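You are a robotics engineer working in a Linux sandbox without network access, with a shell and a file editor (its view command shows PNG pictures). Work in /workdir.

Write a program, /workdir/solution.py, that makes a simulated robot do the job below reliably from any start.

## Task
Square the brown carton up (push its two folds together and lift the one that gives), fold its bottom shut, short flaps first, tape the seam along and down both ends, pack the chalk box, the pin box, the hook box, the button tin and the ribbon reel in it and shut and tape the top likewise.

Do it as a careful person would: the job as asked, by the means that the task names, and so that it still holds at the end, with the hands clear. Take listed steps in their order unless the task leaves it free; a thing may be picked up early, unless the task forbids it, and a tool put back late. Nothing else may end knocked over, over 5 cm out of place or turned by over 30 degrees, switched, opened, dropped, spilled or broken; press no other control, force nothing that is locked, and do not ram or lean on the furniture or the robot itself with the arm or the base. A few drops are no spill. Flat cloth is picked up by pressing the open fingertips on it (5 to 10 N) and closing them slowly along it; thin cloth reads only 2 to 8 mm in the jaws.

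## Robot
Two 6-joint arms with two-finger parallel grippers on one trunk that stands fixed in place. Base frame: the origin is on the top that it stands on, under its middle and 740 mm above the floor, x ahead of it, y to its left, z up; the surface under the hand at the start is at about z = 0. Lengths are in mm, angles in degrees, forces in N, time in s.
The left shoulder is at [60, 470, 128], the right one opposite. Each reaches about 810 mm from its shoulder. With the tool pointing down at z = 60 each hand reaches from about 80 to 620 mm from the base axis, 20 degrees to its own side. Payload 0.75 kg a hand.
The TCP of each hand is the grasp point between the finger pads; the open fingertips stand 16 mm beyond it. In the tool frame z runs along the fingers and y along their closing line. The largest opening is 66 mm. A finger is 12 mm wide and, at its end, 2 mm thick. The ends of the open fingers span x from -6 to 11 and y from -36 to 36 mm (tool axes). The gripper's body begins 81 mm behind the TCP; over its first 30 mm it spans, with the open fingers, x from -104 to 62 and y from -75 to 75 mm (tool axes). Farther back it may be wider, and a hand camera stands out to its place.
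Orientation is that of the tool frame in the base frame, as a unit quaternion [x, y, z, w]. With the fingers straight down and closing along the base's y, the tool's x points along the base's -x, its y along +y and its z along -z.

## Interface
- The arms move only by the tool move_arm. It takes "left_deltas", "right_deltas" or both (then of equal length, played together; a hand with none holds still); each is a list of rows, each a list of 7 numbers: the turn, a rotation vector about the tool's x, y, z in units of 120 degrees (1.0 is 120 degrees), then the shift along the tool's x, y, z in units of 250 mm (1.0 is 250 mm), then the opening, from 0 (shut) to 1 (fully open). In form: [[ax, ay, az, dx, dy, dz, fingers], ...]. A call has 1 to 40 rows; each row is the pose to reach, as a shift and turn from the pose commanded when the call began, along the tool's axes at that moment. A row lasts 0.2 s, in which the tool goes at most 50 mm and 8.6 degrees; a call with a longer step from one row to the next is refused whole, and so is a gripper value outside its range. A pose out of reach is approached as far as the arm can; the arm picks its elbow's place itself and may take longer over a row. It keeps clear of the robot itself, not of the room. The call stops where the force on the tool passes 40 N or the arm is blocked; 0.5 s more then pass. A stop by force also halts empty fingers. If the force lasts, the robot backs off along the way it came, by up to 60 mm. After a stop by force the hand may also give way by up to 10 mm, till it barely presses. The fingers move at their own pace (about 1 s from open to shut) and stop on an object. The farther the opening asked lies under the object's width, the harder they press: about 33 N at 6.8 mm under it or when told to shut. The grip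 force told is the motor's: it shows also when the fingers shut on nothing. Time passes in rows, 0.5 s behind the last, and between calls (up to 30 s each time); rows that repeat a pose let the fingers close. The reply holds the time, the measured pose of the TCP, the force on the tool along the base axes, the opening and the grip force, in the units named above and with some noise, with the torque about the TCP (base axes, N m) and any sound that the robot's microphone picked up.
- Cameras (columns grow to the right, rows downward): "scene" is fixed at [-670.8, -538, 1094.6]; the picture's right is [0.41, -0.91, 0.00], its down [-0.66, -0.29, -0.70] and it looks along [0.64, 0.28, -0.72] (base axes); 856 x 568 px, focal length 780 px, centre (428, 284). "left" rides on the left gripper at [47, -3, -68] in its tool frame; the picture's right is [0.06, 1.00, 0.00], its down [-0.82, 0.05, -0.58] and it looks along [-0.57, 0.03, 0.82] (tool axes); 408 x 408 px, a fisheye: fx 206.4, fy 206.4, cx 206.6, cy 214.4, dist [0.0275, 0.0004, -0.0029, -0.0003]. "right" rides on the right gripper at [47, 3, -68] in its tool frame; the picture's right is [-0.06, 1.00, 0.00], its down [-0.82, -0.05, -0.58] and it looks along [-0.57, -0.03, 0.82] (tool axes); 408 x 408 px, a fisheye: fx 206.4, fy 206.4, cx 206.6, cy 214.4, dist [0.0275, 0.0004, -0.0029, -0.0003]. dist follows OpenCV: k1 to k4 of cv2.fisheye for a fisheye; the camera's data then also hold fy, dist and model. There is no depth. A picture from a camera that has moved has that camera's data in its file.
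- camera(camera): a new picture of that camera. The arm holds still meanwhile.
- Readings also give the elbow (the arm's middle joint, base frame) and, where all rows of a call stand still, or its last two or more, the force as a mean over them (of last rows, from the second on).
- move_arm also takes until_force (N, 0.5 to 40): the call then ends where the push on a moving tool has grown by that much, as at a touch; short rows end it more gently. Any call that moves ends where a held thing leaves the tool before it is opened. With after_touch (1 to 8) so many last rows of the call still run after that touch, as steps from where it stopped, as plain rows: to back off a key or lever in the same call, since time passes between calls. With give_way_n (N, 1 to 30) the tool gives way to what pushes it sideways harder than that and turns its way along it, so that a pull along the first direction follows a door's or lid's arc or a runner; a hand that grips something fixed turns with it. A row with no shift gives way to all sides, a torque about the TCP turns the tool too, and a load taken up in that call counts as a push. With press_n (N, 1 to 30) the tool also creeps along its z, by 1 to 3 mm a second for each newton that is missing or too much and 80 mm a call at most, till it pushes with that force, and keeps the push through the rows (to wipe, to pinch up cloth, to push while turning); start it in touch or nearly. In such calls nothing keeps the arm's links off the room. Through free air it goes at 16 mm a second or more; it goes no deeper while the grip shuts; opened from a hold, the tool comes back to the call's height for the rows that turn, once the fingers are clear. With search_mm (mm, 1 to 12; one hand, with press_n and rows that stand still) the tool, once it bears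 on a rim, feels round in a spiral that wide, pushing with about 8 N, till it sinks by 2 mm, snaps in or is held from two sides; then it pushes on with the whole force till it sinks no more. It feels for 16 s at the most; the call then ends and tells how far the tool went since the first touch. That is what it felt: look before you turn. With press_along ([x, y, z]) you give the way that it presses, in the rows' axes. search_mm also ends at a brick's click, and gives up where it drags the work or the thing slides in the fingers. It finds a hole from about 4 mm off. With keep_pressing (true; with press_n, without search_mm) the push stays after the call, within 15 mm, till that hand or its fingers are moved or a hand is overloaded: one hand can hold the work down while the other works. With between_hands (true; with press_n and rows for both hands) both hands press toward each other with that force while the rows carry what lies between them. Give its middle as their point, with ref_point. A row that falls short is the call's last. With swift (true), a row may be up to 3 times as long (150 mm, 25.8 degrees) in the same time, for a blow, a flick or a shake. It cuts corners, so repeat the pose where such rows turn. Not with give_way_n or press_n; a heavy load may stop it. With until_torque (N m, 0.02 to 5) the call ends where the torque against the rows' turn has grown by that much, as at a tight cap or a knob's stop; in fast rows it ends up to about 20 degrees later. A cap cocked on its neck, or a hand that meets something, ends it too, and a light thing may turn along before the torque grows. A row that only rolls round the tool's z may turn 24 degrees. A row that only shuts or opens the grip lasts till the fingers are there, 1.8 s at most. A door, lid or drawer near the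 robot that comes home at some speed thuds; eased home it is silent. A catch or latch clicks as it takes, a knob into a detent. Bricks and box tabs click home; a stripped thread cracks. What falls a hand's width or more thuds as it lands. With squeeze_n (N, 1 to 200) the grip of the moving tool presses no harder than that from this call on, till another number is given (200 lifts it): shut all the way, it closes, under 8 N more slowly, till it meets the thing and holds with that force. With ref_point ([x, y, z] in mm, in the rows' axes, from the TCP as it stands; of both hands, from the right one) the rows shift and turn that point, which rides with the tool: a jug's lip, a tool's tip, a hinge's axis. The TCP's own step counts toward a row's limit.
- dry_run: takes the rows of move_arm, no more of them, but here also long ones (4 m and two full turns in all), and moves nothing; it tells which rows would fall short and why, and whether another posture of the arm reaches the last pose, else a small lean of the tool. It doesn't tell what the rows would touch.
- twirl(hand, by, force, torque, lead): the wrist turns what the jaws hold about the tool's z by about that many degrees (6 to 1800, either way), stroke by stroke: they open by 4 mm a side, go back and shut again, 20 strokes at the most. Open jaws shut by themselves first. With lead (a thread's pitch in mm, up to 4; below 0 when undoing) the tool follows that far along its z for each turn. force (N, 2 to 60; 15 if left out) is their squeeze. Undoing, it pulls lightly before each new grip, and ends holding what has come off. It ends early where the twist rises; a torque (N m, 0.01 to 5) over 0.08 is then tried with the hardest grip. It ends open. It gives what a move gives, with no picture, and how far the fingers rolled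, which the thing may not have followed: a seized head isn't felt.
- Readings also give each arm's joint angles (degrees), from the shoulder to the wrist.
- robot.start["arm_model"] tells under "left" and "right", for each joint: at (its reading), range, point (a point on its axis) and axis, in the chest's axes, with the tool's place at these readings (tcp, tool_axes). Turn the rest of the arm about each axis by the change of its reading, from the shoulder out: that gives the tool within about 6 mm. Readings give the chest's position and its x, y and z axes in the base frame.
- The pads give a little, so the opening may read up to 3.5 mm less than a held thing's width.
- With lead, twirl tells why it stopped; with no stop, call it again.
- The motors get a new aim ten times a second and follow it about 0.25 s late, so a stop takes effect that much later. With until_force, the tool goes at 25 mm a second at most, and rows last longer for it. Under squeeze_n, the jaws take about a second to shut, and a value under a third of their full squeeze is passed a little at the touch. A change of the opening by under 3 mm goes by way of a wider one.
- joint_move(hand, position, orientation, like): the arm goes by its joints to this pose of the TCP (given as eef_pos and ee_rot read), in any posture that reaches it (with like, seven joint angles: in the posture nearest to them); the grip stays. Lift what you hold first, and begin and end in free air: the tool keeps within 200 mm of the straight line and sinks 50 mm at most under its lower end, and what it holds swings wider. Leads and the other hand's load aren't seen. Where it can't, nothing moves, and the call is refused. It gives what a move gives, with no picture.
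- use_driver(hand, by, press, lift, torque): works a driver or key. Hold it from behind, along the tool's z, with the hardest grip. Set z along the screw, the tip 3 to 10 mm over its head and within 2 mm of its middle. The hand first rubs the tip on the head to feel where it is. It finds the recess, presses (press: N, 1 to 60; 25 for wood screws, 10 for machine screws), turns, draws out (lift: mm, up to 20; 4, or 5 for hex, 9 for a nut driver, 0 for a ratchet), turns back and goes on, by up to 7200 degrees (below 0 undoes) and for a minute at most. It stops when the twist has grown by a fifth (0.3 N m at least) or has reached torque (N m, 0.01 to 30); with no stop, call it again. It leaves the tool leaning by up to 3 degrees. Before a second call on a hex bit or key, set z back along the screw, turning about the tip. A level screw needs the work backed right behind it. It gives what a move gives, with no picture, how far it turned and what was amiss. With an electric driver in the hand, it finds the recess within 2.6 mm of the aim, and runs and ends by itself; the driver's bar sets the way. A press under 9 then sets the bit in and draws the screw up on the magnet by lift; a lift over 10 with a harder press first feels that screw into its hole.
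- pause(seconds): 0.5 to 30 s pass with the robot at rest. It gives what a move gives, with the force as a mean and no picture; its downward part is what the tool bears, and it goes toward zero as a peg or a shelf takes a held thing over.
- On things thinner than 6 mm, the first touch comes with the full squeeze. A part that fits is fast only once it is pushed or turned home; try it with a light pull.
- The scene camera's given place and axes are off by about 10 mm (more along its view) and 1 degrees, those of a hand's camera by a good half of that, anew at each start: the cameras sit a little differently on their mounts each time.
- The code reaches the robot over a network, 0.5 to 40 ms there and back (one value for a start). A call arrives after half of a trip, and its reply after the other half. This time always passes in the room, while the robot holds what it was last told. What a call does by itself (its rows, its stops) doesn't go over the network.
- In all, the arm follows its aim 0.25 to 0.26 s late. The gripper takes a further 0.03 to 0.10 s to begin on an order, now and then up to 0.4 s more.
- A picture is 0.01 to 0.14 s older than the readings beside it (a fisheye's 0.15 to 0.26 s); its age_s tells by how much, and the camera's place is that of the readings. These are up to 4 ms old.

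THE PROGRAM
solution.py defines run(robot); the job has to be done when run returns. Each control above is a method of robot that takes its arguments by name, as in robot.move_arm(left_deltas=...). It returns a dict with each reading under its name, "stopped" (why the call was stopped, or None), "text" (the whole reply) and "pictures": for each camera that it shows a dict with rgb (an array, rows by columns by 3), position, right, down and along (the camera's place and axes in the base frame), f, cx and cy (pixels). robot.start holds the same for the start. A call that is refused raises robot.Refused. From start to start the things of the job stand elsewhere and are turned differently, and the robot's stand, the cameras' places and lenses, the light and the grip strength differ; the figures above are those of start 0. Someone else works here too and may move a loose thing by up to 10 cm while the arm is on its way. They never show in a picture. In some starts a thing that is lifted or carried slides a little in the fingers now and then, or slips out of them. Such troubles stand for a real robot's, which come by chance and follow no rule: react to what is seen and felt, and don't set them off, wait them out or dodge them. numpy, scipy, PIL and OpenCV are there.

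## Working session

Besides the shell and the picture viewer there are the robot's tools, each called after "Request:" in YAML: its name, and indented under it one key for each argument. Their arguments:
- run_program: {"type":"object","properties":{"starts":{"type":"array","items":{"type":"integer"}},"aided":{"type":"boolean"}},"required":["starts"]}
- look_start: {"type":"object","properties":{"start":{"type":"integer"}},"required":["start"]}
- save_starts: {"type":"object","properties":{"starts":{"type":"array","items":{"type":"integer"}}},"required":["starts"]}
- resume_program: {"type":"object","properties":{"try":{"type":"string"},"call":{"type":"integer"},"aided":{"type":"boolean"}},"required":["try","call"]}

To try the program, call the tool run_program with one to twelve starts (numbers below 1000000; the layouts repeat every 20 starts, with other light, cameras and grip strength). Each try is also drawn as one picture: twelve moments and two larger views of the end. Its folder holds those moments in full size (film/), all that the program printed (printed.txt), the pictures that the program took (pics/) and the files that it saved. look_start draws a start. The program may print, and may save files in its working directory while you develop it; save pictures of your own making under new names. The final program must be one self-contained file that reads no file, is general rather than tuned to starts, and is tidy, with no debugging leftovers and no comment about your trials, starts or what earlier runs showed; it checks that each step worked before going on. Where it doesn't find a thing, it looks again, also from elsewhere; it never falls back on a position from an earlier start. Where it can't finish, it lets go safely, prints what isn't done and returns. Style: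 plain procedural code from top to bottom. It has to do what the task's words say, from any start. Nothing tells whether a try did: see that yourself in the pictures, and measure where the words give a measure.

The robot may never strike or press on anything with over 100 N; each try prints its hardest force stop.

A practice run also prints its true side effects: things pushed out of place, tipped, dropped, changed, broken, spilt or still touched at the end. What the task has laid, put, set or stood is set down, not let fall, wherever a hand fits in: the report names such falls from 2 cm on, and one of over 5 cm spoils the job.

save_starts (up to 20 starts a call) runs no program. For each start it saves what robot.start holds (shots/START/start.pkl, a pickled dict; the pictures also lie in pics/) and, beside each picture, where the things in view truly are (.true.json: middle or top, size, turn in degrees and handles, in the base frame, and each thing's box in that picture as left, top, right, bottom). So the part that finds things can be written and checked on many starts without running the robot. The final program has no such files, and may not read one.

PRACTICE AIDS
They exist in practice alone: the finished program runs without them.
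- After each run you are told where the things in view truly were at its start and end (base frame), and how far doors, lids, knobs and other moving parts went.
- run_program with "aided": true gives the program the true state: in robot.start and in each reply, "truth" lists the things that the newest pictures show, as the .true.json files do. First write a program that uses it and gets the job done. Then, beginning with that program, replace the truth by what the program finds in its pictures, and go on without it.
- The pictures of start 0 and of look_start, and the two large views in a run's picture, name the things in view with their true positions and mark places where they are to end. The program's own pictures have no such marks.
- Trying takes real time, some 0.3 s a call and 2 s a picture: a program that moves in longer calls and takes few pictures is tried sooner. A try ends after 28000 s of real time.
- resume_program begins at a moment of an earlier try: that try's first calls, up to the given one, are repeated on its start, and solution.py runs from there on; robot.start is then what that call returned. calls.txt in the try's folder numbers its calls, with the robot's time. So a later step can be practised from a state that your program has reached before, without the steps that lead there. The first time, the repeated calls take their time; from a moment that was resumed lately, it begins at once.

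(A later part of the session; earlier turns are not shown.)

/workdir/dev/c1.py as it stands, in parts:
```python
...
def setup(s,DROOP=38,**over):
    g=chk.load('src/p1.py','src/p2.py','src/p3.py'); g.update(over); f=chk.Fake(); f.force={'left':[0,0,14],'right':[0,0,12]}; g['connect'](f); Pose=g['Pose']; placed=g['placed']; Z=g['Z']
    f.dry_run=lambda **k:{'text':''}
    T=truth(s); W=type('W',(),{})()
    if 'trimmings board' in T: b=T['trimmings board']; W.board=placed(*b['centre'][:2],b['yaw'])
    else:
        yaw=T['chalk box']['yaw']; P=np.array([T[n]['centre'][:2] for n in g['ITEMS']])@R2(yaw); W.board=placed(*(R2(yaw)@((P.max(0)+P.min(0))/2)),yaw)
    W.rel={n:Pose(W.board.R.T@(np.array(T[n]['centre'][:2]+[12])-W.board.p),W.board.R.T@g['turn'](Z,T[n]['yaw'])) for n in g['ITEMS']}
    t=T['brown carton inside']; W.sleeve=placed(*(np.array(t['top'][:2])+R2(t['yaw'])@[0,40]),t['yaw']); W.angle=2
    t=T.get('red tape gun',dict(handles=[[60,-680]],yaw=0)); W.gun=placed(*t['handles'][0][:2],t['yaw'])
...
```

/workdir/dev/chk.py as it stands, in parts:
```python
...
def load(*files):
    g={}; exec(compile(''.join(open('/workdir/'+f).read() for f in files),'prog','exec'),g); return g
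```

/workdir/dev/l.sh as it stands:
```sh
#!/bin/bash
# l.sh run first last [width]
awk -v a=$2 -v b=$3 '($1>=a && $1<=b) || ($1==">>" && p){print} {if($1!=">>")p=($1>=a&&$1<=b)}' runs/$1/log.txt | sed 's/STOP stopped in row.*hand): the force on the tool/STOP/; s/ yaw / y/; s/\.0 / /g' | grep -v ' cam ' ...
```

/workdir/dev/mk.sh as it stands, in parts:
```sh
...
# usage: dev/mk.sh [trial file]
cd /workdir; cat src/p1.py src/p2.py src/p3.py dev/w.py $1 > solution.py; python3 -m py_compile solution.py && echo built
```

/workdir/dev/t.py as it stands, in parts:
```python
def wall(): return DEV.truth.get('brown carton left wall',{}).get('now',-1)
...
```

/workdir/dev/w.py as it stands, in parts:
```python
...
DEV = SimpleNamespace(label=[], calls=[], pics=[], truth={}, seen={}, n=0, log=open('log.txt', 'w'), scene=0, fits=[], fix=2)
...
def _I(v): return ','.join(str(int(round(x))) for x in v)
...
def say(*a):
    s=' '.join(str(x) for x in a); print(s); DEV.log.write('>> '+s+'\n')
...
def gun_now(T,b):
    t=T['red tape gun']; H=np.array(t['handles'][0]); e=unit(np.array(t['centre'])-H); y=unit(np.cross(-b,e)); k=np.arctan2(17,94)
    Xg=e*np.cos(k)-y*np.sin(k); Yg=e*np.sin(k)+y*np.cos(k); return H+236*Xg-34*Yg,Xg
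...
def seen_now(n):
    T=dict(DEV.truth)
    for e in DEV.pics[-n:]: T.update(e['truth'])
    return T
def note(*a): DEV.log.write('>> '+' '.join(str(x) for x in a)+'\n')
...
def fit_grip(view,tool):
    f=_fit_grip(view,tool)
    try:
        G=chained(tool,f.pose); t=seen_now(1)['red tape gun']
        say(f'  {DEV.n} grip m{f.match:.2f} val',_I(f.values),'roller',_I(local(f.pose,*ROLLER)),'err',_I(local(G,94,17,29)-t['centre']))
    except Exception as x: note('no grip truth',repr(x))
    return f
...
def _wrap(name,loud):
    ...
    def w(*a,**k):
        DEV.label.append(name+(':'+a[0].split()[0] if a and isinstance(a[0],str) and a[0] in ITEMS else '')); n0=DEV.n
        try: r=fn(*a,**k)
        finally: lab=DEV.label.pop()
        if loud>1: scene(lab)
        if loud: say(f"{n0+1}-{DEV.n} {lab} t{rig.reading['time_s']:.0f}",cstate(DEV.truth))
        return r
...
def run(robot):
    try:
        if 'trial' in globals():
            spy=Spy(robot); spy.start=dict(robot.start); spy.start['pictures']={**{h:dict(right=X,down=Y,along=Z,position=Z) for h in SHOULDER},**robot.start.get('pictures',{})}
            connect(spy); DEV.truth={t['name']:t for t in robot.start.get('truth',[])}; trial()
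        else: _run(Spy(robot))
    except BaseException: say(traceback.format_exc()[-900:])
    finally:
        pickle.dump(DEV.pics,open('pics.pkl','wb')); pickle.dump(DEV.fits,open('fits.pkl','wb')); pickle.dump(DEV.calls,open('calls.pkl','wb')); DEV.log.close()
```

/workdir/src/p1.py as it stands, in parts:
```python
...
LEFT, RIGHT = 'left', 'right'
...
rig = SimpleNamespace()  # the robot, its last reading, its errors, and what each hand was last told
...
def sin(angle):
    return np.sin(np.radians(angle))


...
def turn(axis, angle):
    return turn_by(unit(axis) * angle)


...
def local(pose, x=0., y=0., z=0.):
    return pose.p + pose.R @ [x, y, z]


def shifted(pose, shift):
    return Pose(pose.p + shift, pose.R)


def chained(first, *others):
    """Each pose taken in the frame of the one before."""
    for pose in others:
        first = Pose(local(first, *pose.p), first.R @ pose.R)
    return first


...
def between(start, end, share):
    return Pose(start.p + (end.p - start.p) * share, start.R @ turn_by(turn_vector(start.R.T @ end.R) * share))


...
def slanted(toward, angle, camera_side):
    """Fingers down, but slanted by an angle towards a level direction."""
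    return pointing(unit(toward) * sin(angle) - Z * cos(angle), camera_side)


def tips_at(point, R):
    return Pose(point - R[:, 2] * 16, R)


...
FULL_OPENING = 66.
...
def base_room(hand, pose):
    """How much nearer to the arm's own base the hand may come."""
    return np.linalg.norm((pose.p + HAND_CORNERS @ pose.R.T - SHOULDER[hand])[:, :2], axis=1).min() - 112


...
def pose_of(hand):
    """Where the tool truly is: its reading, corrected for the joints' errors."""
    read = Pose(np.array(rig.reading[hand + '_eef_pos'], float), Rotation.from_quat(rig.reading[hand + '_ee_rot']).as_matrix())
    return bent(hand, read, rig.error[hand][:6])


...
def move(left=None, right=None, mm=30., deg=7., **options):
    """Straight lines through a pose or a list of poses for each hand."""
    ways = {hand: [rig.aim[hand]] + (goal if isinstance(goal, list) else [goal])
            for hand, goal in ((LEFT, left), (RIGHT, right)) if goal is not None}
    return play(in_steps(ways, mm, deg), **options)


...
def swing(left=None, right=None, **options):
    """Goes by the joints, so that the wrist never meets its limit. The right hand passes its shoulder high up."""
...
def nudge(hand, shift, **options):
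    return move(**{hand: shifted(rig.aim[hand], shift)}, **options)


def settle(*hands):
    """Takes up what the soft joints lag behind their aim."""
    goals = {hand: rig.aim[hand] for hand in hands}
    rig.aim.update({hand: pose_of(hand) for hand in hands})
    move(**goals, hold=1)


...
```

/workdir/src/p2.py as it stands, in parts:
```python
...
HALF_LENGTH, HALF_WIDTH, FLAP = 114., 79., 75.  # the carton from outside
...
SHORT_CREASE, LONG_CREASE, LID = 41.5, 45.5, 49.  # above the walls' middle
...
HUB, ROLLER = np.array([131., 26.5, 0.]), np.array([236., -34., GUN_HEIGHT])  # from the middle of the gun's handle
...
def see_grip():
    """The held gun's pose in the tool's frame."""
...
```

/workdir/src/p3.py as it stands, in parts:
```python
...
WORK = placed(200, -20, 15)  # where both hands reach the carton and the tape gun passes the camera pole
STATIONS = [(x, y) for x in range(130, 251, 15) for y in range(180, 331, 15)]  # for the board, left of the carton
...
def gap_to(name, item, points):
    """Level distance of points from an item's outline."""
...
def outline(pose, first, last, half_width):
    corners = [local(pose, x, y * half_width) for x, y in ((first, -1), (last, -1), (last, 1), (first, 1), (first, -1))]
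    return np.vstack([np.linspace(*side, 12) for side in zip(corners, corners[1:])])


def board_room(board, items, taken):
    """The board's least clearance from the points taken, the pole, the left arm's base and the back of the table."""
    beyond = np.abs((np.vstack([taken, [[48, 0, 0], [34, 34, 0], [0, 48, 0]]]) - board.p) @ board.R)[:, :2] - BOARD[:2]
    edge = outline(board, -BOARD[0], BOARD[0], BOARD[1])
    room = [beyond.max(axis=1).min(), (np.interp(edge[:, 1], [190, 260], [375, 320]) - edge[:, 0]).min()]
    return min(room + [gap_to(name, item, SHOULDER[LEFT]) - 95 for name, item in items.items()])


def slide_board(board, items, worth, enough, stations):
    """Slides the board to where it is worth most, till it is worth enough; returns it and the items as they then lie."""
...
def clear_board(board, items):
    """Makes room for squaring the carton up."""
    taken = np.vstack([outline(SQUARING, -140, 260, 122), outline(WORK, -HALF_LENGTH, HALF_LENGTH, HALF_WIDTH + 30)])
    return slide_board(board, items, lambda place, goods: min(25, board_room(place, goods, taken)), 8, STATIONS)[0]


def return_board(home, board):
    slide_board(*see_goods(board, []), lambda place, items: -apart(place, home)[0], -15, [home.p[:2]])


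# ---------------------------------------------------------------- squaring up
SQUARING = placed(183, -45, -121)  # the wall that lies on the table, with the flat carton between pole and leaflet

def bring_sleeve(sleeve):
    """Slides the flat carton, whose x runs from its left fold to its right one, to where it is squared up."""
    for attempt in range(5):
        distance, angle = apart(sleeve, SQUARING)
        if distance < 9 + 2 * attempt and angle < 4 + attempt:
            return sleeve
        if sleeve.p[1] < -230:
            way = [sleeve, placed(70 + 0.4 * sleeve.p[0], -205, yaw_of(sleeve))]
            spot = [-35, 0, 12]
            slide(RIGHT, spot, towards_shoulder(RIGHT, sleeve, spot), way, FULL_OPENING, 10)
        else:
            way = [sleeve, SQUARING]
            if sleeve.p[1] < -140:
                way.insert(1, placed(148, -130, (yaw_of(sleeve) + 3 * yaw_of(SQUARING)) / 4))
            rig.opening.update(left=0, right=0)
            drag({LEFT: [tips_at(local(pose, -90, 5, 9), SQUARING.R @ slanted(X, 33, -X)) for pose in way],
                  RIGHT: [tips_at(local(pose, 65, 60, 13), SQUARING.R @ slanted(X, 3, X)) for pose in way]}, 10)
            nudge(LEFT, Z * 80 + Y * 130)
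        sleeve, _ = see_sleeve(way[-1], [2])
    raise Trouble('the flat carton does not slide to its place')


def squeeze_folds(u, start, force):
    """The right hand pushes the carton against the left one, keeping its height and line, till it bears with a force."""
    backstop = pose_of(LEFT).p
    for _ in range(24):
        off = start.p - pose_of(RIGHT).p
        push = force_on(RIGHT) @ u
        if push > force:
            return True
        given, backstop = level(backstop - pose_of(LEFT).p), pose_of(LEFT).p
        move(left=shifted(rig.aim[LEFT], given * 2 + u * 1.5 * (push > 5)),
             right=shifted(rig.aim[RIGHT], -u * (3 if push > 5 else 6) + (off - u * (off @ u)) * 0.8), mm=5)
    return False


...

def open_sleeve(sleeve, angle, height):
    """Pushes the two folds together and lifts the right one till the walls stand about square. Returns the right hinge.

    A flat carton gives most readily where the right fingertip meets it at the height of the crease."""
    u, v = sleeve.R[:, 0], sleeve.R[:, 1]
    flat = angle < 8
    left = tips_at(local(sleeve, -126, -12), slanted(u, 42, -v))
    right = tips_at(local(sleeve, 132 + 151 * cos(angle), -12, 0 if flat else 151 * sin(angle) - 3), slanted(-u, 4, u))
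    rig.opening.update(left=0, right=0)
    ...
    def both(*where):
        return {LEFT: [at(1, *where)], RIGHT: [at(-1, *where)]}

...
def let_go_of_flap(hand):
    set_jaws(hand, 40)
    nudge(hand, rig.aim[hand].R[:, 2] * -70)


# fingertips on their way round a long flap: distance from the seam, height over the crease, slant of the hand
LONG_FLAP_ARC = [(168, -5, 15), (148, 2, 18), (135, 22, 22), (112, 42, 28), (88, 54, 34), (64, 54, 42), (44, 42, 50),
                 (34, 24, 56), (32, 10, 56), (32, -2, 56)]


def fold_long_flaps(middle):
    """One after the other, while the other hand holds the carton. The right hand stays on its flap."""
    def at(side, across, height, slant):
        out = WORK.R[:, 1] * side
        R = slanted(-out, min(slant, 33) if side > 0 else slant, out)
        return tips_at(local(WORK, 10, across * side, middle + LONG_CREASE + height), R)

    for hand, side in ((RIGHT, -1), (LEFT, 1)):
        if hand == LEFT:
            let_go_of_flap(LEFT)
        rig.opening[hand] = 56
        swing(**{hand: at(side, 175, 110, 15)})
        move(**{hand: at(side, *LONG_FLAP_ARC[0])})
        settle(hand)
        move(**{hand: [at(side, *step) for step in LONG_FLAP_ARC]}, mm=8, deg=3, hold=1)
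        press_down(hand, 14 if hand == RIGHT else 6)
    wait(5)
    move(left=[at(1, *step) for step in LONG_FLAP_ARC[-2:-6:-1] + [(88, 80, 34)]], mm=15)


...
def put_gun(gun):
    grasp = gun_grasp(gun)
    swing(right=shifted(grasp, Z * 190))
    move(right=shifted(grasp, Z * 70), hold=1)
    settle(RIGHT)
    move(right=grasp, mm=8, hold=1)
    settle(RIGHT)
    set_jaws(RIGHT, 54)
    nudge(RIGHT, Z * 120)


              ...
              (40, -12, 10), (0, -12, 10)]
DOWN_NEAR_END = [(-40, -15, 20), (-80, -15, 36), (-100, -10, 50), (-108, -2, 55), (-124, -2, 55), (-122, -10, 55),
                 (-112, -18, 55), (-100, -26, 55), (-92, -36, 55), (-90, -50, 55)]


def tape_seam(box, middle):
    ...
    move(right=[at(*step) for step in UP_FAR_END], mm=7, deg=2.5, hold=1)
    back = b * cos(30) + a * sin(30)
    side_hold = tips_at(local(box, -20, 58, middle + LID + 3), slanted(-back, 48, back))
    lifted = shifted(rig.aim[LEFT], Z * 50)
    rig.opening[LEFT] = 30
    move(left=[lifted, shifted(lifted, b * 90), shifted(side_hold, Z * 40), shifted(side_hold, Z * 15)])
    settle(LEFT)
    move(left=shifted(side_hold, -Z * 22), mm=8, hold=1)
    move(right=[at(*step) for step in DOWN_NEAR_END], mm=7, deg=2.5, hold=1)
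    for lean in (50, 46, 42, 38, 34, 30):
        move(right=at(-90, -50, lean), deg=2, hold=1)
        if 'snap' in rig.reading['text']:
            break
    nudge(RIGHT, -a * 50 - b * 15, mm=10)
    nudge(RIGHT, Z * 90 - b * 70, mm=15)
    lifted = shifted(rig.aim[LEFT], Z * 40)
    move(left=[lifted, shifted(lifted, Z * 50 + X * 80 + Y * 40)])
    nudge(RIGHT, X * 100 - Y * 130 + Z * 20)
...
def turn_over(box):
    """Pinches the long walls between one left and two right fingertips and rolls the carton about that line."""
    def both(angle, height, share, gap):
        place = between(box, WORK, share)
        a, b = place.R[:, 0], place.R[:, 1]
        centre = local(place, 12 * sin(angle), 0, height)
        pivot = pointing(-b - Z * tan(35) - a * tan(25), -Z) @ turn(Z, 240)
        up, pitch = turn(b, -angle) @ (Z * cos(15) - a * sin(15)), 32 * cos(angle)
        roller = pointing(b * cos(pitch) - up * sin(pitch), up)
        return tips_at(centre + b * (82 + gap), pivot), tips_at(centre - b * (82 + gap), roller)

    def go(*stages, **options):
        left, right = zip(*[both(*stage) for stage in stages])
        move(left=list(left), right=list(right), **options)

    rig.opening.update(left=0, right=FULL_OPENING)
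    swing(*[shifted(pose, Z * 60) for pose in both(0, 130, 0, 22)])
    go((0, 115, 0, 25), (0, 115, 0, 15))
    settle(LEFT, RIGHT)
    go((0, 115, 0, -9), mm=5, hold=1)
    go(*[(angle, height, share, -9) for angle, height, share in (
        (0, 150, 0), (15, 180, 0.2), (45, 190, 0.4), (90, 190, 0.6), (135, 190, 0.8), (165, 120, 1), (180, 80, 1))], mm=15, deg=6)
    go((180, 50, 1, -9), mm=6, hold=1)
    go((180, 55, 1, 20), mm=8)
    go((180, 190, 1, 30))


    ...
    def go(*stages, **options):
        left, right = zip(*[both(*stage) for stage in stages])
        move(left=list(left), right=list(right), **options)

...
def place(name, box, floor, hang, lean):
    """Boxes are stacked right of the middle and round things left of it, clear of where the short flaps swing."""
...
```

```bash
cd /workdir && export OMP_NUM_THREADS=1; python3 - <<'E'
import pickle
C=pickle.load(open('runs/061_start7/calls.pkl','rb'))
for c in C[-2:]:
    print(c['read']['text'][:1500]); print(c['aim'])
    for t in c['read']['truth']:
        if 'board' in t['name'] or 'tape' in t['name']: print(t)
E
ls runs/061_start7/film | tail -20
```

```text
time_s: 516.7
left_eef_pos: [184.5, 64.1, 89.2]
left_ee_rot: [-0.126, 0.867, -0.454, -0.16]
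left_contact_force: [-1.4, 14.3, 1.5]
left_ft_torque: [0.14, -0.04, -0.04]
left_width: 0.0
left_grip_force: 16.3
left_joint angles: [56.8, 5.6, 0.0, 132.9, 99.3, 36.8, -11.6]
left_elbow: [108.5, 394.5, 418.9]
right_eef_pos: [244.7, -115.1, 80.6]
right_ee_rot: [0.719, -0.504, -0.282, -0.387]
right_contact_force: [2.2, -14.1, -1.1]
right_ft_torque: [-0.23, -0.02, 0.4]
right_width: 65.7
right_grip_force: 0.4
right_joint angles: [44.9, 3.6, 0.0, 138.0, 101.2, 38.1, -152.4]
right_elbow: [113.2, -417.0, 425.3]
left joints allow a turn about the tool's z of: [160.0, -180.0]
right joints allow a turn about the tool's z of: [320.0, -20.0]
chest position: [-0.1, -0.1, 128.0]
chest axes: [[1.0, 0.0, 0.0], [0.0, 1.0, 0.0], [0.0, 0.0, 1.0]]
{'left': (array([183.45208252,  63.81669113,  88.57307701]), array([[-0.89939038, -0.41182567, -0.14661705],
       [-0.11345479,  0.54380581, -0.83150661],
       [ 0.42216697, -0.73121464, -0.53581731]])), 'right': (array([ 220.28596921, -104.186976  ,   88.18980325]), array([[ 0.34916522, -0.9330127 , -0.08701118],
       [-0.45505425, -0.25      ,  0.85464942],
       [-0.81915156, -0.25881905, -0.5118627 ]]))}
time_s: 518.6
left_eef_pos: [186.3, 66.4, 64.2]
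left_ee_rot: [-0.122, 0.863, -0.464, -0.157]
left_contact_force: [-0.9, 5.3, 4.0]
left_ft_torque: [0.12, -0.05, 0.03]
left_width: 0.0
left_grip_force: 16.3
left_joint angles: [56.2, 10.1, 0.0, 134.7, 108.1, 39.1, -23.3]
left_elbow: [122.2, 375.7, 414.9]
right_eef_pos: [246.7, -114.7, 58.2]
right_ee_rot: [0.71, -0.51, -0.284, -0.395]
right_contact_force: [0.4, -4.7, 1.7]
right_ft_torque: [-0.03, 0.12, 0.13]
right_width: 65.7
right_grip_force: 0.5
right_joint angles: [44.7, 8.2, 0.0, 139.2, 110.0, 40.0, -162.0]
right_elbow: [133.2, -397.2, 416.0]
left joints allow a turn about the tool's z of: [150.0, -190.0]
right joints allow a turn about the tool's z of: [330.0, -10.0]
chest position: [-0.1, -0.1, 128.0]
chest axes: [[1.0, 0.0, 0.0], [0.0, 1.0, 0.0], [0.0, 0.0, 1.0]]
stops so far: 1, the hardest at 42 N
stopped in row 6 (left hand): the force on the tool passed its limit at 42 N (the readings are from after the stop); the commanded pose is now the measured one
{'left': (array([183.45208252,  63.81669113,  58.57307701]), array([[-0.89939038, -0.41182567, -0.14661705],
       [-0.11345479,  0.54380581, -0.83150661],
       [ 0.42216697, -0.73121464, -0.53581731]])), 'right': (array([ 220.28596921, -104.186976  ,   58.18980325]), array([[ 0.34916522, -0.9330127 , -0.08701118],
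       [-0.45505425, -0.25      ,  0.85464942],
       [-0.81915156, -0.25881905, -0.5118627 ]]))}
00_0s.png
01_28s.png
02_67s.png
03_90s.png
04_111s.png
05_140s.png
06_167s.png
07_243s.png
08_288s.png
09_367s.png
10_434s.png
11_519s.png
```

```bash
cd /workdir && export OMP_NUM_THREADS=1; python3 - <<'E'
import pickle,numpy as np
E=pickle.load(open('runs/061_start7/pics.pkl','rb'))
T={}
for e in E: T.update(e['truth'])
for n,t in T.items():
    if 'carton' not in n: print(n,{k:v for k,v in t.items() if k in('centre','yaw','size','foot_top_z')})
E
cp runs/061_start7/film/11_519s.png /tmp/a.png
```

```text
chalk box {'centre': [217.0, 386.0, 26.0], 'size': [62.0, 55.0, 28.0], 'yaw': -103.0, 'foot_top_z': [12.0, 40.0]}
pin box {'centre': [90.0, 225.0, 23.0], 'size': [66.0, 42.0, 22.0], 'yaw': -96.0, 'foot_top_z': [12.0, 34.0]}
hook box {'centre': [107.0, 323.0, 25.0], 'size': [60.0, 45.0, 25.0], 'yaw': -100.0, 'foot_top_z': [12.0, 37.0]}
button tin {'centre': [186.0, 202.0, 26.0], 'size': [56.0, 56.0, 28.0], 'yaw': -100.0, 'foot_top_z': [12.0, 40.0]}
ribbon reel {'centre': [204.0, 293.0, 26.0], 'size': [56.0, 56.0, 28.0], 'yaw': -110.0, 'foot_top_z': [12.0, 40.0]}
purple shorts {'centre': [414.0, 334.0, 22.0]}
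folded brown shorts {'centre': [532.0, 31.0, 627.0], 'size': [223.0, 200.0, 15.0], 'yaw': -91.0, 'foot_top_z': [617.0, 636.0]}
trimmings board {'centre': [154.0, 304.0, 6.0], 'size': [270.0, 200.0, 12.0], 'yaw': -100.0, 'foot_top_z': [0.0, 12.0]}
green t-shirt {'centre': [583.0, 54.0, 29.0]}
red tape gun {'centre': [386.0, -67.0, 267.0], 'size': [307.0, 125.0, 58.0], 'yaw': 2.0, 'foot_top_z': [104.0, 430.0]}
```

View /tmp/a.png

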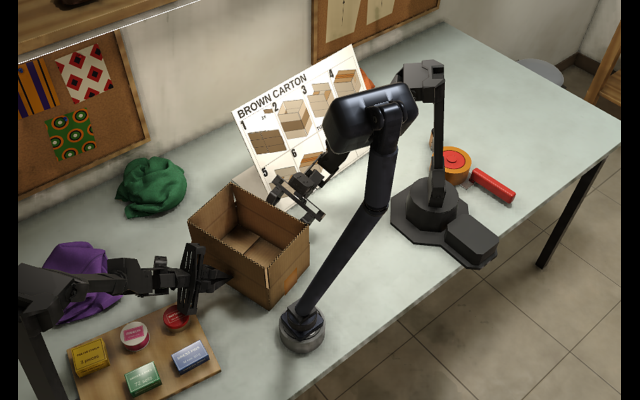

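```bash
cd /workdir && dev/l.sh 061_start5 126 172 200 | sed 's/ w0 / /g; s/open_sleeve/os/; s/squeeze_folds/sq/'
```

```text
126 drag t189 l 198,39,26 e 0,-4,10 F -1,4,10 | r 199,-127,27 e 0,1,6 F 0,0,5 | in 123,-43,79 y-108 lW=2  
127 drag t190 l 198,39,26 e 0,-4,10 F -2,4,10 | r 199,-127,27 e 0,1,9 F -1,-2,18 | in 123,-43,79 y-108 lW=2  
128 drag t191 l 203,37,26 e -15,-6,10 F -6,5,13 | r 199,-128,27 e 0,2,3 F 1,2,6 | in 126,-43,79 y-109 lW=2  
129 drag t192 l 236,35,26 e -13,-7,6 F -5,2,7 | r 202,-130,27 e 1,3,6 F 1,3,10 | in 136,-39,79 y-113 lW=2  
130 drag t193 l 237,35,26 e -14,-8,10 F -5,1,8 | r 202,-130,27 e 2,3,6 F 2,4,9 | in 136,-39,79 y-113 lW=2  
131 drag t194 l 237,35,26 e -14,-10,12 F -6,4,12 | r 202,-130,27 e 2,4,7 F 3,4,10 | in 137,-39,79 y-114 lW=2  
132 drag t195 l 236,39,86 e -1,4,-9 F 0,-1,-2 | r 200,-135,90 e -3,-5,-8 F 0,1,-2 | in 137,-37,79 y-113 lW=2  
133 bring_sleeve t197 l 239,161,173 e 2,-4,-2 F 1,-2,0 | in 137,-37,79 y-113 lW=2  
134 see_sleeve t199 r 150,-96,305 e -2,0,-7 F 0,0,-2 w66 | in 137,-37,79 y-113 lW=2  
>>   135 see carton err 0,6,-1 m0.58 pics 1 val 2 true 2
136 os t205 l 218,85,117 e 1,2,5 F 0,0,0 | r 49,-303,117 e 1,-1,1 F 0,2,0 | in 137,-37,79 y-113 lW=2  
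137 os t206 l 219,82,43 e 2,-1,6 F 1,0,1 | r 49,-303,44 e 1,-1,3 F 1,0,1 | in 137,-37,79 y-113 lW=2  
138 os t207 l 218,82,36 e 1,-1,-1 F 1,0,2 | r 49,-304,39 e 1,-2,-2 F -1,-1,0 | in 137,-37,79 y-113 lW=2  
139 os t208 l 218,82,35 e 1,-1,43 F 1,-1,2 | in 137,-37,79 y-113 lW=2 STOP changed  
140 os t210 r 48,-302,18 e 0,0,22 F 0,0,1 | in 137,-37,79 y-113 lW=2  right hand out of reach, approached as far as the arm can: row 6 (row 6: the arm would meet the robot's body; short by
141 os t211 l 217,83,35 e 0,0,4 F 2,0,5 | r 49,-307,21 e 0,-4,-4 F 0,0,-1 | in 137,-37,79 y-113 lW=2  
142 os t212 r 48,-303,26 e 0,0,0 F -2,1,-2 | in 137,-37,79 y-113 lW=2  
143 sq t212 l 217,83,35 e 0,0,4 F 2,-1,4 | r 51,-297,27 e 0,0,2 F 1,-3,0 | in 137,-37,79 y-113 lW=2  
144 sq t214 l 217,83,35 e 0,0,4 F 1,-1,5 | r 53,-292,25 e 0,-1,2 F 0,-3,0 | in 137,-37,79 y-113 lW=2  
145 sq t214 l 217,83,35 e 0,0,4 F 1,0,5 | r 56,-287,26 e 1,-1,3 F 0,-2,0 | in 137,-37,79 y-113 lW=2  
146 sq t215 l 217,83,35 e 0,0,4 F 2,-1,5 | r 58,-282,25 e 1,-2,2 F 0,-2,0 | in 139,-34,79 y-114 lW=2  
147 sq t216 l 217,83,35 e 0,0,4 F 1,-1,3 | r 60,-276,26 e 1,-2,3 F -1,-2,1 | in 143,-28,79 y-114 lW=2  
148 sq t217 l 217,83,35 e -1,0,4 F 0,-1,4 | r 62,-270,26 e 0,-2,4 F 0,-2,0 | in 146,-23,79 y-115 lW=2  
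149 sq t218 l 217,83,35 e -1,0,4 F 1,-1,4 | r 64,-265,25 e 0,-2,3 F 0,-4,0 | in 149,-18,79 y-115 lW=2  
150 sq t219 l 217,83,35 e -1,0,4 F 0,1,4 | r 68,-259,25 e 1,-1,3 F 0,-2,0 | in 152,-11,79 y-115 lW=2  
151 sq t220 l 217,83,35 e -1,0,4 F 1,1,4 | r 69,-254,25 e -1,-2,3 F 0,-3,1 | in 154,-7,79 y-115 lW=2  
152 sq t221 l 217,83,35 e -1,0,4 F 0,0,4 | r 72,-248,26 e 0,0,4 F -1,-2,-1 | in 158,-1,79 y-116 lW=2  
153 sq t222 l 217,83,35 e -1,0,4 F 0,0,3 | r 75,-243,25 e 0,-1,4 F -1,-2,0 | in 161,4,79 y-116 lW=2  
154 sq t223 l 217,83,35 e -1,0,4 F 0,0,3 | r 76,-237,26 e 0,-1,4 F -1,-1,1 | in 164,9,79 y-116 lW=2  
155 sq t224 l 217,83,35 e -1,0,4 F 0,1,3 | r 80,-232,25 e 0,-1,4 F -1,-2,0 | in 166,15,79 y-116 lW=2  
156 sq t225 l 217,83,35 e -1,0,4 F 0,0,3 | r 82,-227,24 e 0,-2,3 F -1,-2,0 | in 169,20,79 y-116 lW=2  
157 sq t226 l 217,83,35 e -1,0,4 F 0,0,3 | r 84,-220,25 e 0,-1,3 F -1,-3,0 | in 174,24,79 y-115 lW=2  
158 sq t227 l 217,83,35 e -1,0,4 F 0,0,4 | r 86,-215,26 e 0,-1,4 F 0,-3,0 | in 182,26,79 y-112 lW=2  
159 sq t228 l 217,83,35 e -1,0,4 F 0,0,3 | r 89,-210,26 e 0,-1,4 F -2,-3,1 | in 187,27,79 y-110 lW=2  
160 sq t229 l 217,83,35 e -1,0,4 F 0,1,3 | r 90,-207,24 e -1,-3,3 F -1,-8,3 | in 190,30,79 y-108 lW=2  
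161 sq t230 l 217,83,35 e 0,2,4 F 0,0,4 | r 91,-203,25 e -2,-3,3 F -2,-6,0 | in 190,34,79 y-108 lW=2  
162 sq t230 l 218,83,35 e 1,3,4 F 1,2,5 | r 94,-202,25 e -1,-4,3 F -2,-6,-1 | in 191,36,79 y-108 lW=2  
163 sq t231 l 216,82,35 e 1,3,4 F 1,2,5 | r 94,-199,25 e -1,-4,2 F -2,-7,0 | in 191,40,79 y-108 lW=2  
164 sq t232 l 216,82,35 e -1,2,4 F 0,2,4 | r 95,-195,26 e -1,-3,3 F -2,-6,0 | in 191,44,79 y-108 lW=2  
165 sq t233 l 216,81,35 e 0,3,4 F 0,3,5 | r 97,-192,25 e -1,-3,3 F 0,-7,-1 | in 192,47,79 y-107 lW=2  
166 sq t233 l 216,81,35 e 0,4,4 F -1,3,4 | r 99,-190,25 e 0,-3,2 F -1,-6,-1 | in 192,50,79 y-107 lW=2  
167 os t235 l 215,88,127 e -3,1,-8 F 0,0,-1 | r 98,-196,122 e 2,-1,-3 F -1,0,-2 | in 192,50,79 y-107 lW=2  
>> 136-167 os t235 in 192,50,79 y-107 lW=2
168 see_sleeve t238 r 151,-104,317 e 2,-2,4 F 1,-2,-3 w66 | in 192,50,79 y-107 lW=2  
170 see_sleeve t246 r 258,-56,310 e 3,0,3 F 1,1,2 w66 | in 192,50,79 y-107 lW=2  
>>   171 see carton err 2,5,0 m0.74 pics 2 val 2 true 2
172 drag t251 l 263,137,93 e -5,2,0 F -2,1,1 | r 275,-36,104 e 2,-1,5 F 1,0,1 | in 192,50,79 y-107 lW=2  
```

```bash
cd /workdir && dev/l.sh 061_start5 30 135 200 | sed 's/ w0 / /g; s/open_sleeve/os/; s/squeeze_folds/sq/' | awk 'NR%3==0 || /see|>>/' | cut -c1-150; ls runs/061_start5/film; python3 - <<'E'
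import pickle,numpy as np
E=pickle.load(open('runs/061_start5/pics.pkl','rb'))
T={}
for e in E:
    if e['n']<140: T.update(e['truth'])
for n,t in T.items():
    if 'brown' not in n: print(n,{k:v for k,v in t.items() if k in('centre','yaw')})
E
```

```text
>> cal [-0.6, -0.1, -0.0, 2.2, -0.8, 3.1, 0.2, 0.4, -0.2, 4.0, -0.9, -7.5] [-1.1, -0.0, -0.1, 3.1, 0.4, 0.1, 0.2, -0.1, 0.0, -5.1, -2.8, 0.1]
32 see_goods t50 l 237,100,300 e -3,0,0 F 1,-1,1 w66 | in 83,-274,79 y-66   
34 see_goods t54 l 287,178,279 e 1,-1,-7 F 2,-3,2 w66 | in 83,-274,79 y-66   
36 see_goods t60 l 298,71,287 e 0,2,-4 F -1,3,-1 w66 | in 83,-274,79 y-66   
38 see_goods t64 l 368,97,266 e 1,1,-2 F -4,3,-2 w66 | in 83,-274,79 y-66   
>>   39 see board err 4,-3,0 m0.61 pics 4 val  true 
>>   39 item chalk box err 2,-1,0 m0.80
>>   39 item button tin err 4,0,0 m0.68
>>   39 item hook box err 4,-1,0 m0.57
>>   39 item ribbon reel err 3,0,0 m0.45
40 see_item:ribbon t72 l 259,-11,212 e 0,-1,-17 F 2,-5,1 w66 | in 83,-274,79 y-66 lW=2  
42 see_item:ribbon t75 l 309,10,216 e -2,0,-5 F 0,0,0 w66 | in 83,-274,79 y-66 lW=2  
>>   43 item ribbon reel err 3,-2,0 m0.68
>>   43 see ribbon reel err 3,-2,0 m0.68 pics 2 val  true 
>>   43 item pin box err 4,0,1 m0.76
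46 drag t82 l 273,3,45 e -1,2,-3 F -1,3,-1 w62 | B 270,4 -178 in 83,-274,79 y-66 lW=2  
49 drag t85 l 275,1,29 e 1,-1,18 F -2,5,20 w62 | B 270,4 -178 in 83,-274,79 y-66 lW=2  
52 drag t88 l 242,63,29 e 9,-13,22 F 5,-8,20 w62 | B 240,59 -179 in 83,-274,79 y-66 lW=2  
55 drag t91 l 201,137,29 e 6,-11,18 F 4,-7,18 w62 | B 199,131 179 in 83,-274,79 y-66 lW=2  
58 drag t94 l 168,215,29 e 7,-13,14 F 5,-8,22 w61 | B 166,208 177 in 83,-274,79 y-66 lW=2  
61 drag t97 l 145,267,29 e 6,-14,12 F 4,-8,21 w62 | B 144,255 175 in 83,-274,79 y-66   
64 see_goods t101 l 174,201,293 e -1,3,3 F 0,2,-2 w66 | B 143,256 174 in 83,-274,79 y-66   
66 see_goods t104 l 239,253,287 e 4,-1,1 F 2,-2,1 w66 | B 143,256 174 in 83,-274,79 y-66   
>>   67 see board err 4,-1,0 m0.84 pics 2 val  true 
>>   67 item chalk box err 3,-1,0 m0.74
>>   67 item button tin err 5,-2,0 m0.67
>>   67 item hook box err 3,-2,1 m0.80
>>   67 item ribbon reel err 4,-1,0 m0.78
>>   67 item pin box err 4,-2,0 m0.72
68 see_sleeve t111 r 142,-326,315 e 3,3,2 F 1,2,1 w66 | in 83,-274,79 y-66 lW=2  
>>   69 see carton err -1,4,1 m0.74 pics 1 val 2 true 2
72 drag t119 r 105,-219,46 e 0,0,-1 F 1,1,1 w66 | in 83,-274,79 y-66 lW=2  
75 drag t122 r 105,-219,25 e 1,1,3 F -1,2,10 w66 | in 83,-274,79 y-66 lW=2  
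78 drag t125 r 103,-173,26 e 1,-7,2 F -1,-6,11 w66 | in 81,-228,79 y-66 lW=2  
81 see_sleeve t130 r 144,-257,310 e 2,2,-3 F 0,0,-2 w66 | in 81,-227,79 y-66 lW=2  
>>   82 see carton err 0,4,1 m0.66 pics 1 val 2 true 2
84 drag t135 l 89,-116,46 e 0,0,4 F 1,0,2 | r 197,-241,55 e -2,0,6 F 0,0,1 | in 81,-227,79 y-66 lW=2  
87 drag t139 r 200,-238,28 e 0,2,24 F 0,0,4 | in 81,-227,79 y-66 lW=2 STOP changed 
90 drag t142 l 94,-105,26 e -14,-6,12 F -1,-7,6 | r 198,-237,28 e 2,-2,3 F 2,0,8 | in 80,-224,79 y-67 lW=2  
93 drag t145 l 172,-56,26 e -22,-13,13 F -4,-3,9 | r 186,-214,28 e 3,-3,5 F 1,-2,6 | in 92,-158,79 y-92 lW=2  
96 drag t148 l 205,-5,19 e -25,-19,15 F -5,-9,11 | r 193,-171,27 e 1,-5,5 F -2,-8,15 | in 98,-117,79 y-91 lW=2  
99 drag t151 l 238,38,19 e -28,-21,13 F -7,-6,12 | r 202,-130,27 e 1,-3,5 F -2,-4,10 | in 105,-81,79 y-90 lW=2  
102 bring_sleeve t155 l 245,169,166 e 4,-1,-3 F 3,-1,0 | in 104,-82,79 y-90 lW=2  
103 see_sleeve t158 r 154,-93,302 e 2,3,-11 F 0,0,-1 w66 | in 104,-82,79 y-90 lW=2  
>>   104 see carton err 1,5,-1 m0.61 pics 1 val 2 true 2
105 drag t161 l 154,23,95 e -1,3,2 F -1,2,0 | r 203,-141,97 e -1,1,-2 F 1,3,0 | in 104,-82,79 y-90 lW=2  
108 drag t165 l 156,20,26 e 1,0,29 F -1,-2,3 | in 104,-82,79 y-90 lW=2 STOP changed  
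111 drag t168 l 156,18,26 e 1,-3,12 F -2,9,15 | r 205,-141,27 e 1,0,9 F -1,-4,17 | in 104,-82,78 y-90 lW=2  
114 drag t171 l 256,46,21 e 1,2,4 F -1,2,1 | r 198,-129,28 e 2,-3,4 F 1,-3,2 | in 124,-41,79 y-108 lW=2  
117 drag t174 l 249,42,79 e -4,1,-10 F 0,0,-2 | r 195,-134,92 e -4,-6,-5 F 1,1,-2 | in 123,-43,79 y-108 lW=2  
119 see_sleeve t179 r 152,-97,304 e 0,0,-8 F 0,0,-2 w66 | in 123,-43,79 y-108 lW=2  
>>   120 see carton err 0,6,0 m0.62 pics 1 val 2 true 2
123 drag t185 l 196,44,40 e -1,2,-2 F -1,2,1 | r 197,-129,50 e -1,0,1 F 0,0,2 | in 123,-43,79 y-108 lW=2  
126 drag t189 l 198,39,26 e 0,-4,10 F -1,4,10 | r 199,-127,27 e 0,1,6 F 0,0,5 | in 123,-43,79 y-108 lW=2  
129 drag t192 l 236,35,26 e -13,-7,6 F -5,2,7 | r 202,-130,27 e 1,3,6 F 1,3,10 | in 136,-39,79 y-113 lW=2  
132 drag t195 l 236,39,86 e -1,4,-9 F 0,-1,-2 | r 200,-135,90 e -3,-5,-8 F 0,1,-2 | in 137,-37,79 y-113 lW=2  
134 see_sleeve t199 r 150,-96,305 e -2,0,-7 F 0,0,-2 w66 | in 137,-37,79 y-113 lW=2  
>>   135 see carton err 0,6,-1 m0.58 pics 1 val 2 true 2
00_0s.png
01_26s.png
02_72s.png
03_111s.png
04_141s.png
05_176s.png
06_218s.png
07_276s.png
08_365s.png
09_515s.png
10_642s.png
11_796s.png
chalk box {'centre': [231.0, 198.0, 26.0], 'yaw': 171.0}
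pin box {'centre': [61.0, 314.0, 23.0], 'yaw': 178.0}
hook box {'centre': [159.0, 313.0, 25.0], 'yaw': -178.0}
button tin {'centre': [46.0, 216.0, 26.0], 'yaw': 175.0}
ribbon reel {'centre': [137.0, 205.0, 26.0], 'yaw': 165.0}
thread stand base {'centre': [525.0, -345.0, 638.0], 'yaw': -90.0}
carton leaflet {'centre': [475.0, -335.0, 133.0], 'yaw': -94.0}
purple shorts {'centre': [465.0, 284.0, 22.0]}
trimmings board {'centre': [143.0, 256.0, 6.0], 'yaw': 174.0}
green t-shirt {'centre': [633.0, 4.0, 29.0]}
```

```bash
cd /workdir && python3 - <<'E'
import cv2,pickle,numpy as np
a=[cv2.imread(f'runs/061_start5/film/{n}.png') for n in('05_176s','06_218s')]
E=pickle.load(open('runs/061_start5/pics.pkl','rb'))
b=[cv2.resize(e['pic']['rgb'][:,:,::-1],(640,640)) for e in E if e['n'] in(104,120)]
cv2.imwrite('/tmp/a.png',np.vstack([np.hstack(a),np.hstack(b)]))
E
```

```text
(no output)
```

View /tmp/a.png

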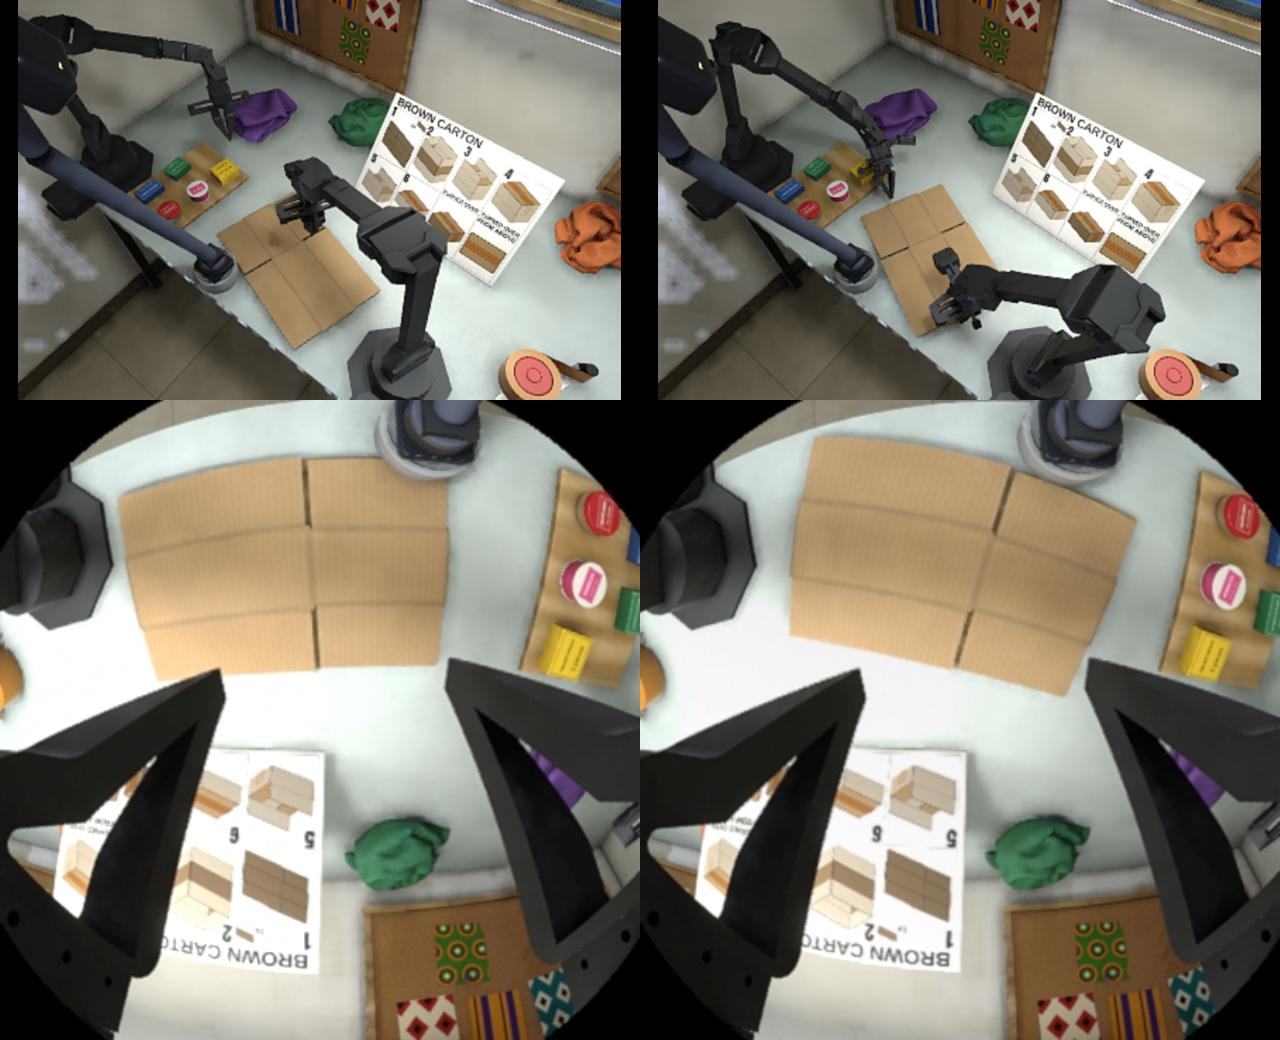

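```bash
cd /workdir && cp -r src dev/src_v2 && python3 - <<'E'
s=open('src/p3.py').read()
def rep(a,b):
    global s
    assert s.count(a)==1,(s.count(a),a); s=s.replace(a,b)
rep('''    taken = np.vstack([outline(SQUARING, -140, 260, 122), outline(WORK, -HALF_LENGTH, HALF_LENGTH, HALF_WIDTH + 30)])
    return slide_board(board, items, lambda place, goods: min(25, board_room(place, goods, taken)), 8, STATIONS)[0]
''','''    taken = np.vstack([outline(SQUARING, -140, 260, 122), outline(WORK, -HALF_LENGTH, HALF_LENGTH, HALF_WIDTH + 30)])
    under_hand = outline(SQUARING, -285, -235, 42)

    def worth(place, goods):
        return min(25, board_room(place, goods, taken), *[gap_to(name, item, under_hand).min() for name, item in goods.items()])

    return slide_board(board, items, worth, 8, STATIONS)[0]
''')
rep('''def bring_sleeve(sleeve):''','''def turning_grip(way):
    """The right hand's way on the flat carton: as far from the left fold as the arm's base, the pole and the leaflet allow."""
    def poses(x, y):
        return [tips_at(local(pose, x, y, 13), SQUARING.R @ slanted(X, 3, X)) for pose in way]

    def worth(spot):
        room = [min(base_room(RIGHT, pose) - 15, pose.p[0] - 70, 215 - pose.p[0]) for pose in poses(*spot)]
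        return spot[0] + 10 * min(0, *room)

    return poses(*max(((x, y) for x in range(60, 221, 20) for y in range(-80, 81, 20)), key=worth))


def bring_sleeve(sleeve):''')
rep('''                  RIGHT: [tips_at(local(pose, 65, 60, 13), SQUARING.R @ slanted(X, 3, X)) for pose in way]}, 10)
''','''                  RIGHT: turning_grip(way)}, 10)
''')
rep('''        if push > force:
            return True
        given,''','''        if push > force or off @ u > 65:
            return push > force
        given,''')
rep('''# fingertips on their way round a long flap: distance from the seam, height over the crease, slant of the hand
LONG_FLAP_ARC = [(168, -5, 15), (148, 2, 18), (135, 22, 22), (112, 42, 28), (88, 54, 34), (64, 54, 42), (44, 42, 50),
                 (34, 24, 56), (32, 10, 56), (32, -2, 56)]
''','''# a fingertip on its way round a long flap: distance from the seam, height over the crease, slant of the hand
LONG_FLAP_ARC = [(168, -5, 15), (148, 2, 18), (135, 22, 22), (112, 42, 27), (88, 54, 30), (64, 54, 33), (44, 42, 35),
                 (35, 24, 35), (33, 10, 35), (33, -2, 35)]
''')
rep('''    """One after the other, while the other hand holds the carton. The right hand stays on its flap."""
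    def at(side, across, height, slant):
        out = WORK.R[:, 1] * side
        R = slanted(-out, min(slant, 33) if side > 0 else slant, out)
        return tips_at(local(WORK, 10, across * side, middle + LONG_CREASE + height), R)

    for hand, side in ((RIGHT, -1), (LEFT, 1)):
        if hand == LEFT:
            let_go_of_flap(LEFT)
        rig.opening[hand] = 56
''','''    """One after the other. The right hand stays astride the edge, a finger on its flap and one backing the wall."""
    def at(side, across, height, slant):
        a, out = WORK.R[:, 0], WORK.R[:, 1] * side
        tip = local(WORK, 0, across * side, middle + LONG_CREASE + height)
        if side > 0:
            return tips_at(tip, slanted(-out, slant, out))
        R = turn(Z, -15) @ slanted(-out, slant + 10, a)
        return tips_at(tip + R[:, 1] * 34, R)

    for hand, side in ((RIGHT, -1), (LEFT, 1)):
        if hand == LEFT:
            let_go_of_flap(LEFT)
        rig.opening[hand] = FULL_OPENING
''')
rep('''DOWN_NEAR_END = [(-40, -15, 20), (-80, -15, 36), (-100, -10, 50), (-108, -2, 55), (-124, -2, 55), (-122, -10, 55),
                 (-112, -18, 55), (-100, -26, 55), (-92, -36, 55), (-90, -50, 55)]
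''','''TO_NEAR_EDGE = [(-40, -15, 20), (-80, -15, 36), (-100, -10, 50), (-108, -2, 55)]
DOWN_NEAR_END = [(-112, -22, 55), (-100, -28, 55), (-92, -38, 55), (-90, -50, 55)]
''')
rep('''    move(right=[at(*step) for step in DOWN_NEAR_END], mm=7, deg=2.5, hold=1)
''','''    move(right=[at(*step) for step in TO_NEAR_EDGE], mm=7, deg=2.5, hold=2)
    on_lid = roller_height()
    for along in (-122, -130, -138, -146):
        move(right=at(along, 0, 55), mm=4, hold=2)
        move(right=at(along, -20, 55), mm=5, hold=2)
        if roller_height() < on_lid - 12:
            break
    move(right=[at(*step) for step in DOWN_NEAR_END], mm=5, deg=2.5, hold=2)
''')
rep('''    nudge(RIGHT, Z * 120)
    swing(right=shifted(at(60, 150, 30)''','''    def roller_height():
        return local(chained(pose_of(RIGHT), see_grip()), *ROLLER)[2]

    nudge(RIGHT, Z * 120)
    swing(right=shifted(at(60, 150, 30)''')
rep('''        place = between(box, WORK, share)
        a, b = place.R[:, 0], place.R[:, 1]
        centre = local(place, 12 * sin(angle), 0, height)''','''        place = between(box, shifted(WORK, -12 * X), share)
        a, b = place.R[:, 0], place.R[:, 1]
        centre = local(place, 20 * sin(angle), 0, height)''')
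rep('''    swing(*[shifted(pose, Z * 60) for pose in both(0, 130, 0, 22)])
    go((0, 115, 0, 25), (0, 115, 0, 15))
    settle(LEFT, RIGHT)
    go((0, 115, 0, -9), mm=5, hold=1)
    go(*[(angle, height, share, -9) for angle, height, share in (
        (0, 150, 0), (15, 180, 0.2), (45, 190, 0.4), (90, 190, 0.6), (135, 190, 0.8), (165, 120, 1), (180, 80, 1))], mm=15, deg=6)
    go((180, 50, 1, -9), mm=6, hold=1)
    go((180, 55, 1, 20), mm=8)
''','''    swing(*[shifted(pose, Z * 60) for pose in both(0, 130, 0, 22)])
    go((0, 100, 0, 25), (0, 100, 0, 15))
    settle(LEFT, RIGHT)
    go((0, 100, 0, -8), mm=5, hold=1)
    go(*[(angle, height, share, -8) for angle, height, share in (
        (0, 135, 0), (15, 165, 0.2), (45, 180, 0.4), (90, 190, 0.6), (135, 190, 0.8), (165, 135, 1), (180, 98, 1))], mm=15, deg=6)
    go((180, 68, 1, -8), mm=6, hold=1)
    go((180, 72, 1, 20), mm=8)
''')
open('src/p3.py','w').write(s)
w=open('dev/w.py').read()
w=w.replace('''        say(f'  {DEV.n} grip m{f.match:.2f} val',_I(f.values),'roller',_I(local(f.pose,*ROLLER)),'err',_I(local(G,94,17,29)-t['centre']))''','''        note(f'  {DEV.n} grip m{f.match:.2f} val',_I(f.values),'roller',_I(local(f.pose,*ROLLER)),'err',_I(local(G,94,17,29)-t['centre']),'roller err',_I(local(G,*ROLLER)-gun_now(seen_now(1),-G.R[:,2])[0]))''')
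w=w.replace('''if loud: say(f"{n0+1}''','''if loud: note(f"{n0+1}''')
w=w.replace("say(traceback.format_exc()[-900:])","say(traceback.format_exc()[-400:])")
open('dev/w.py','w').write(w)
E
export OMP_NUM_THREADS=1; time python3 dev/c1.py 7 | cut -c1-250
```

```text
calibrate q6 8 l#5[340, 235, 318]
see_goods 
drag wall 14 l#33[159, 259, 98]; hh 1 r#52[66, -289, 34]
see_sleeve q6 9 r#89[139, -112, 379]
 
open_sleeve 
overbend 
push_past_pole 
stand_on_top q6 4 r#96[-66, -173, 220]
see_carton 
spread_long_flaps 
fold_short_flaps 
bring_to_work 
fold_long_flaps 
hold_long_flaps 
see_gun 
take_gun 
tape_seam q6 9 r#180[51, -656, 299]; hh 10 l#187[116, -40, 193]
put_gun 
turn_over wall 5 l#221[161, 101, 199]; leaf -4 r#218[235, -102, 190]
see_carton^ wall 8 l#222[159, 96, 210]
spread_long_flaps^ 
see_goods^ 
pick:chalk box 
place:chalk box 
drag^ 
pick:button tin 
place:button tin reach 11 l#290[189, 0, 86]
pick:hook box 
place:hook box 
pick:ribbon reel 
place:ribbon reel 
pick:pin box 
place:pin box 
fold_short_flaps^ 
bring_to_work^ 
fold_long_flaps^ q7 -3 r#401[209, -88, 98]; JUMP -354 r#401[209, -87, 85]
hold_long_flaps^ pole 18 l#415[116, -40, 95]; q7 -1 r#416[213, -103, 90]; JUMP -351 r#416[221, -136, 124]
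see_gun^ 
take_gun^ 
tape_seam^ q6 9 r#426[51, -656, 299]; pole 9 r#439[-15, -78, 182]; leaf 0 r#431[352, 21, 235]; hh 10 l#433[116, -40, 120]
clear_carton^ 
484 991.4000000000001 4
real	0m42.512s
user	0m38.197s
sys	0m0.469s
```

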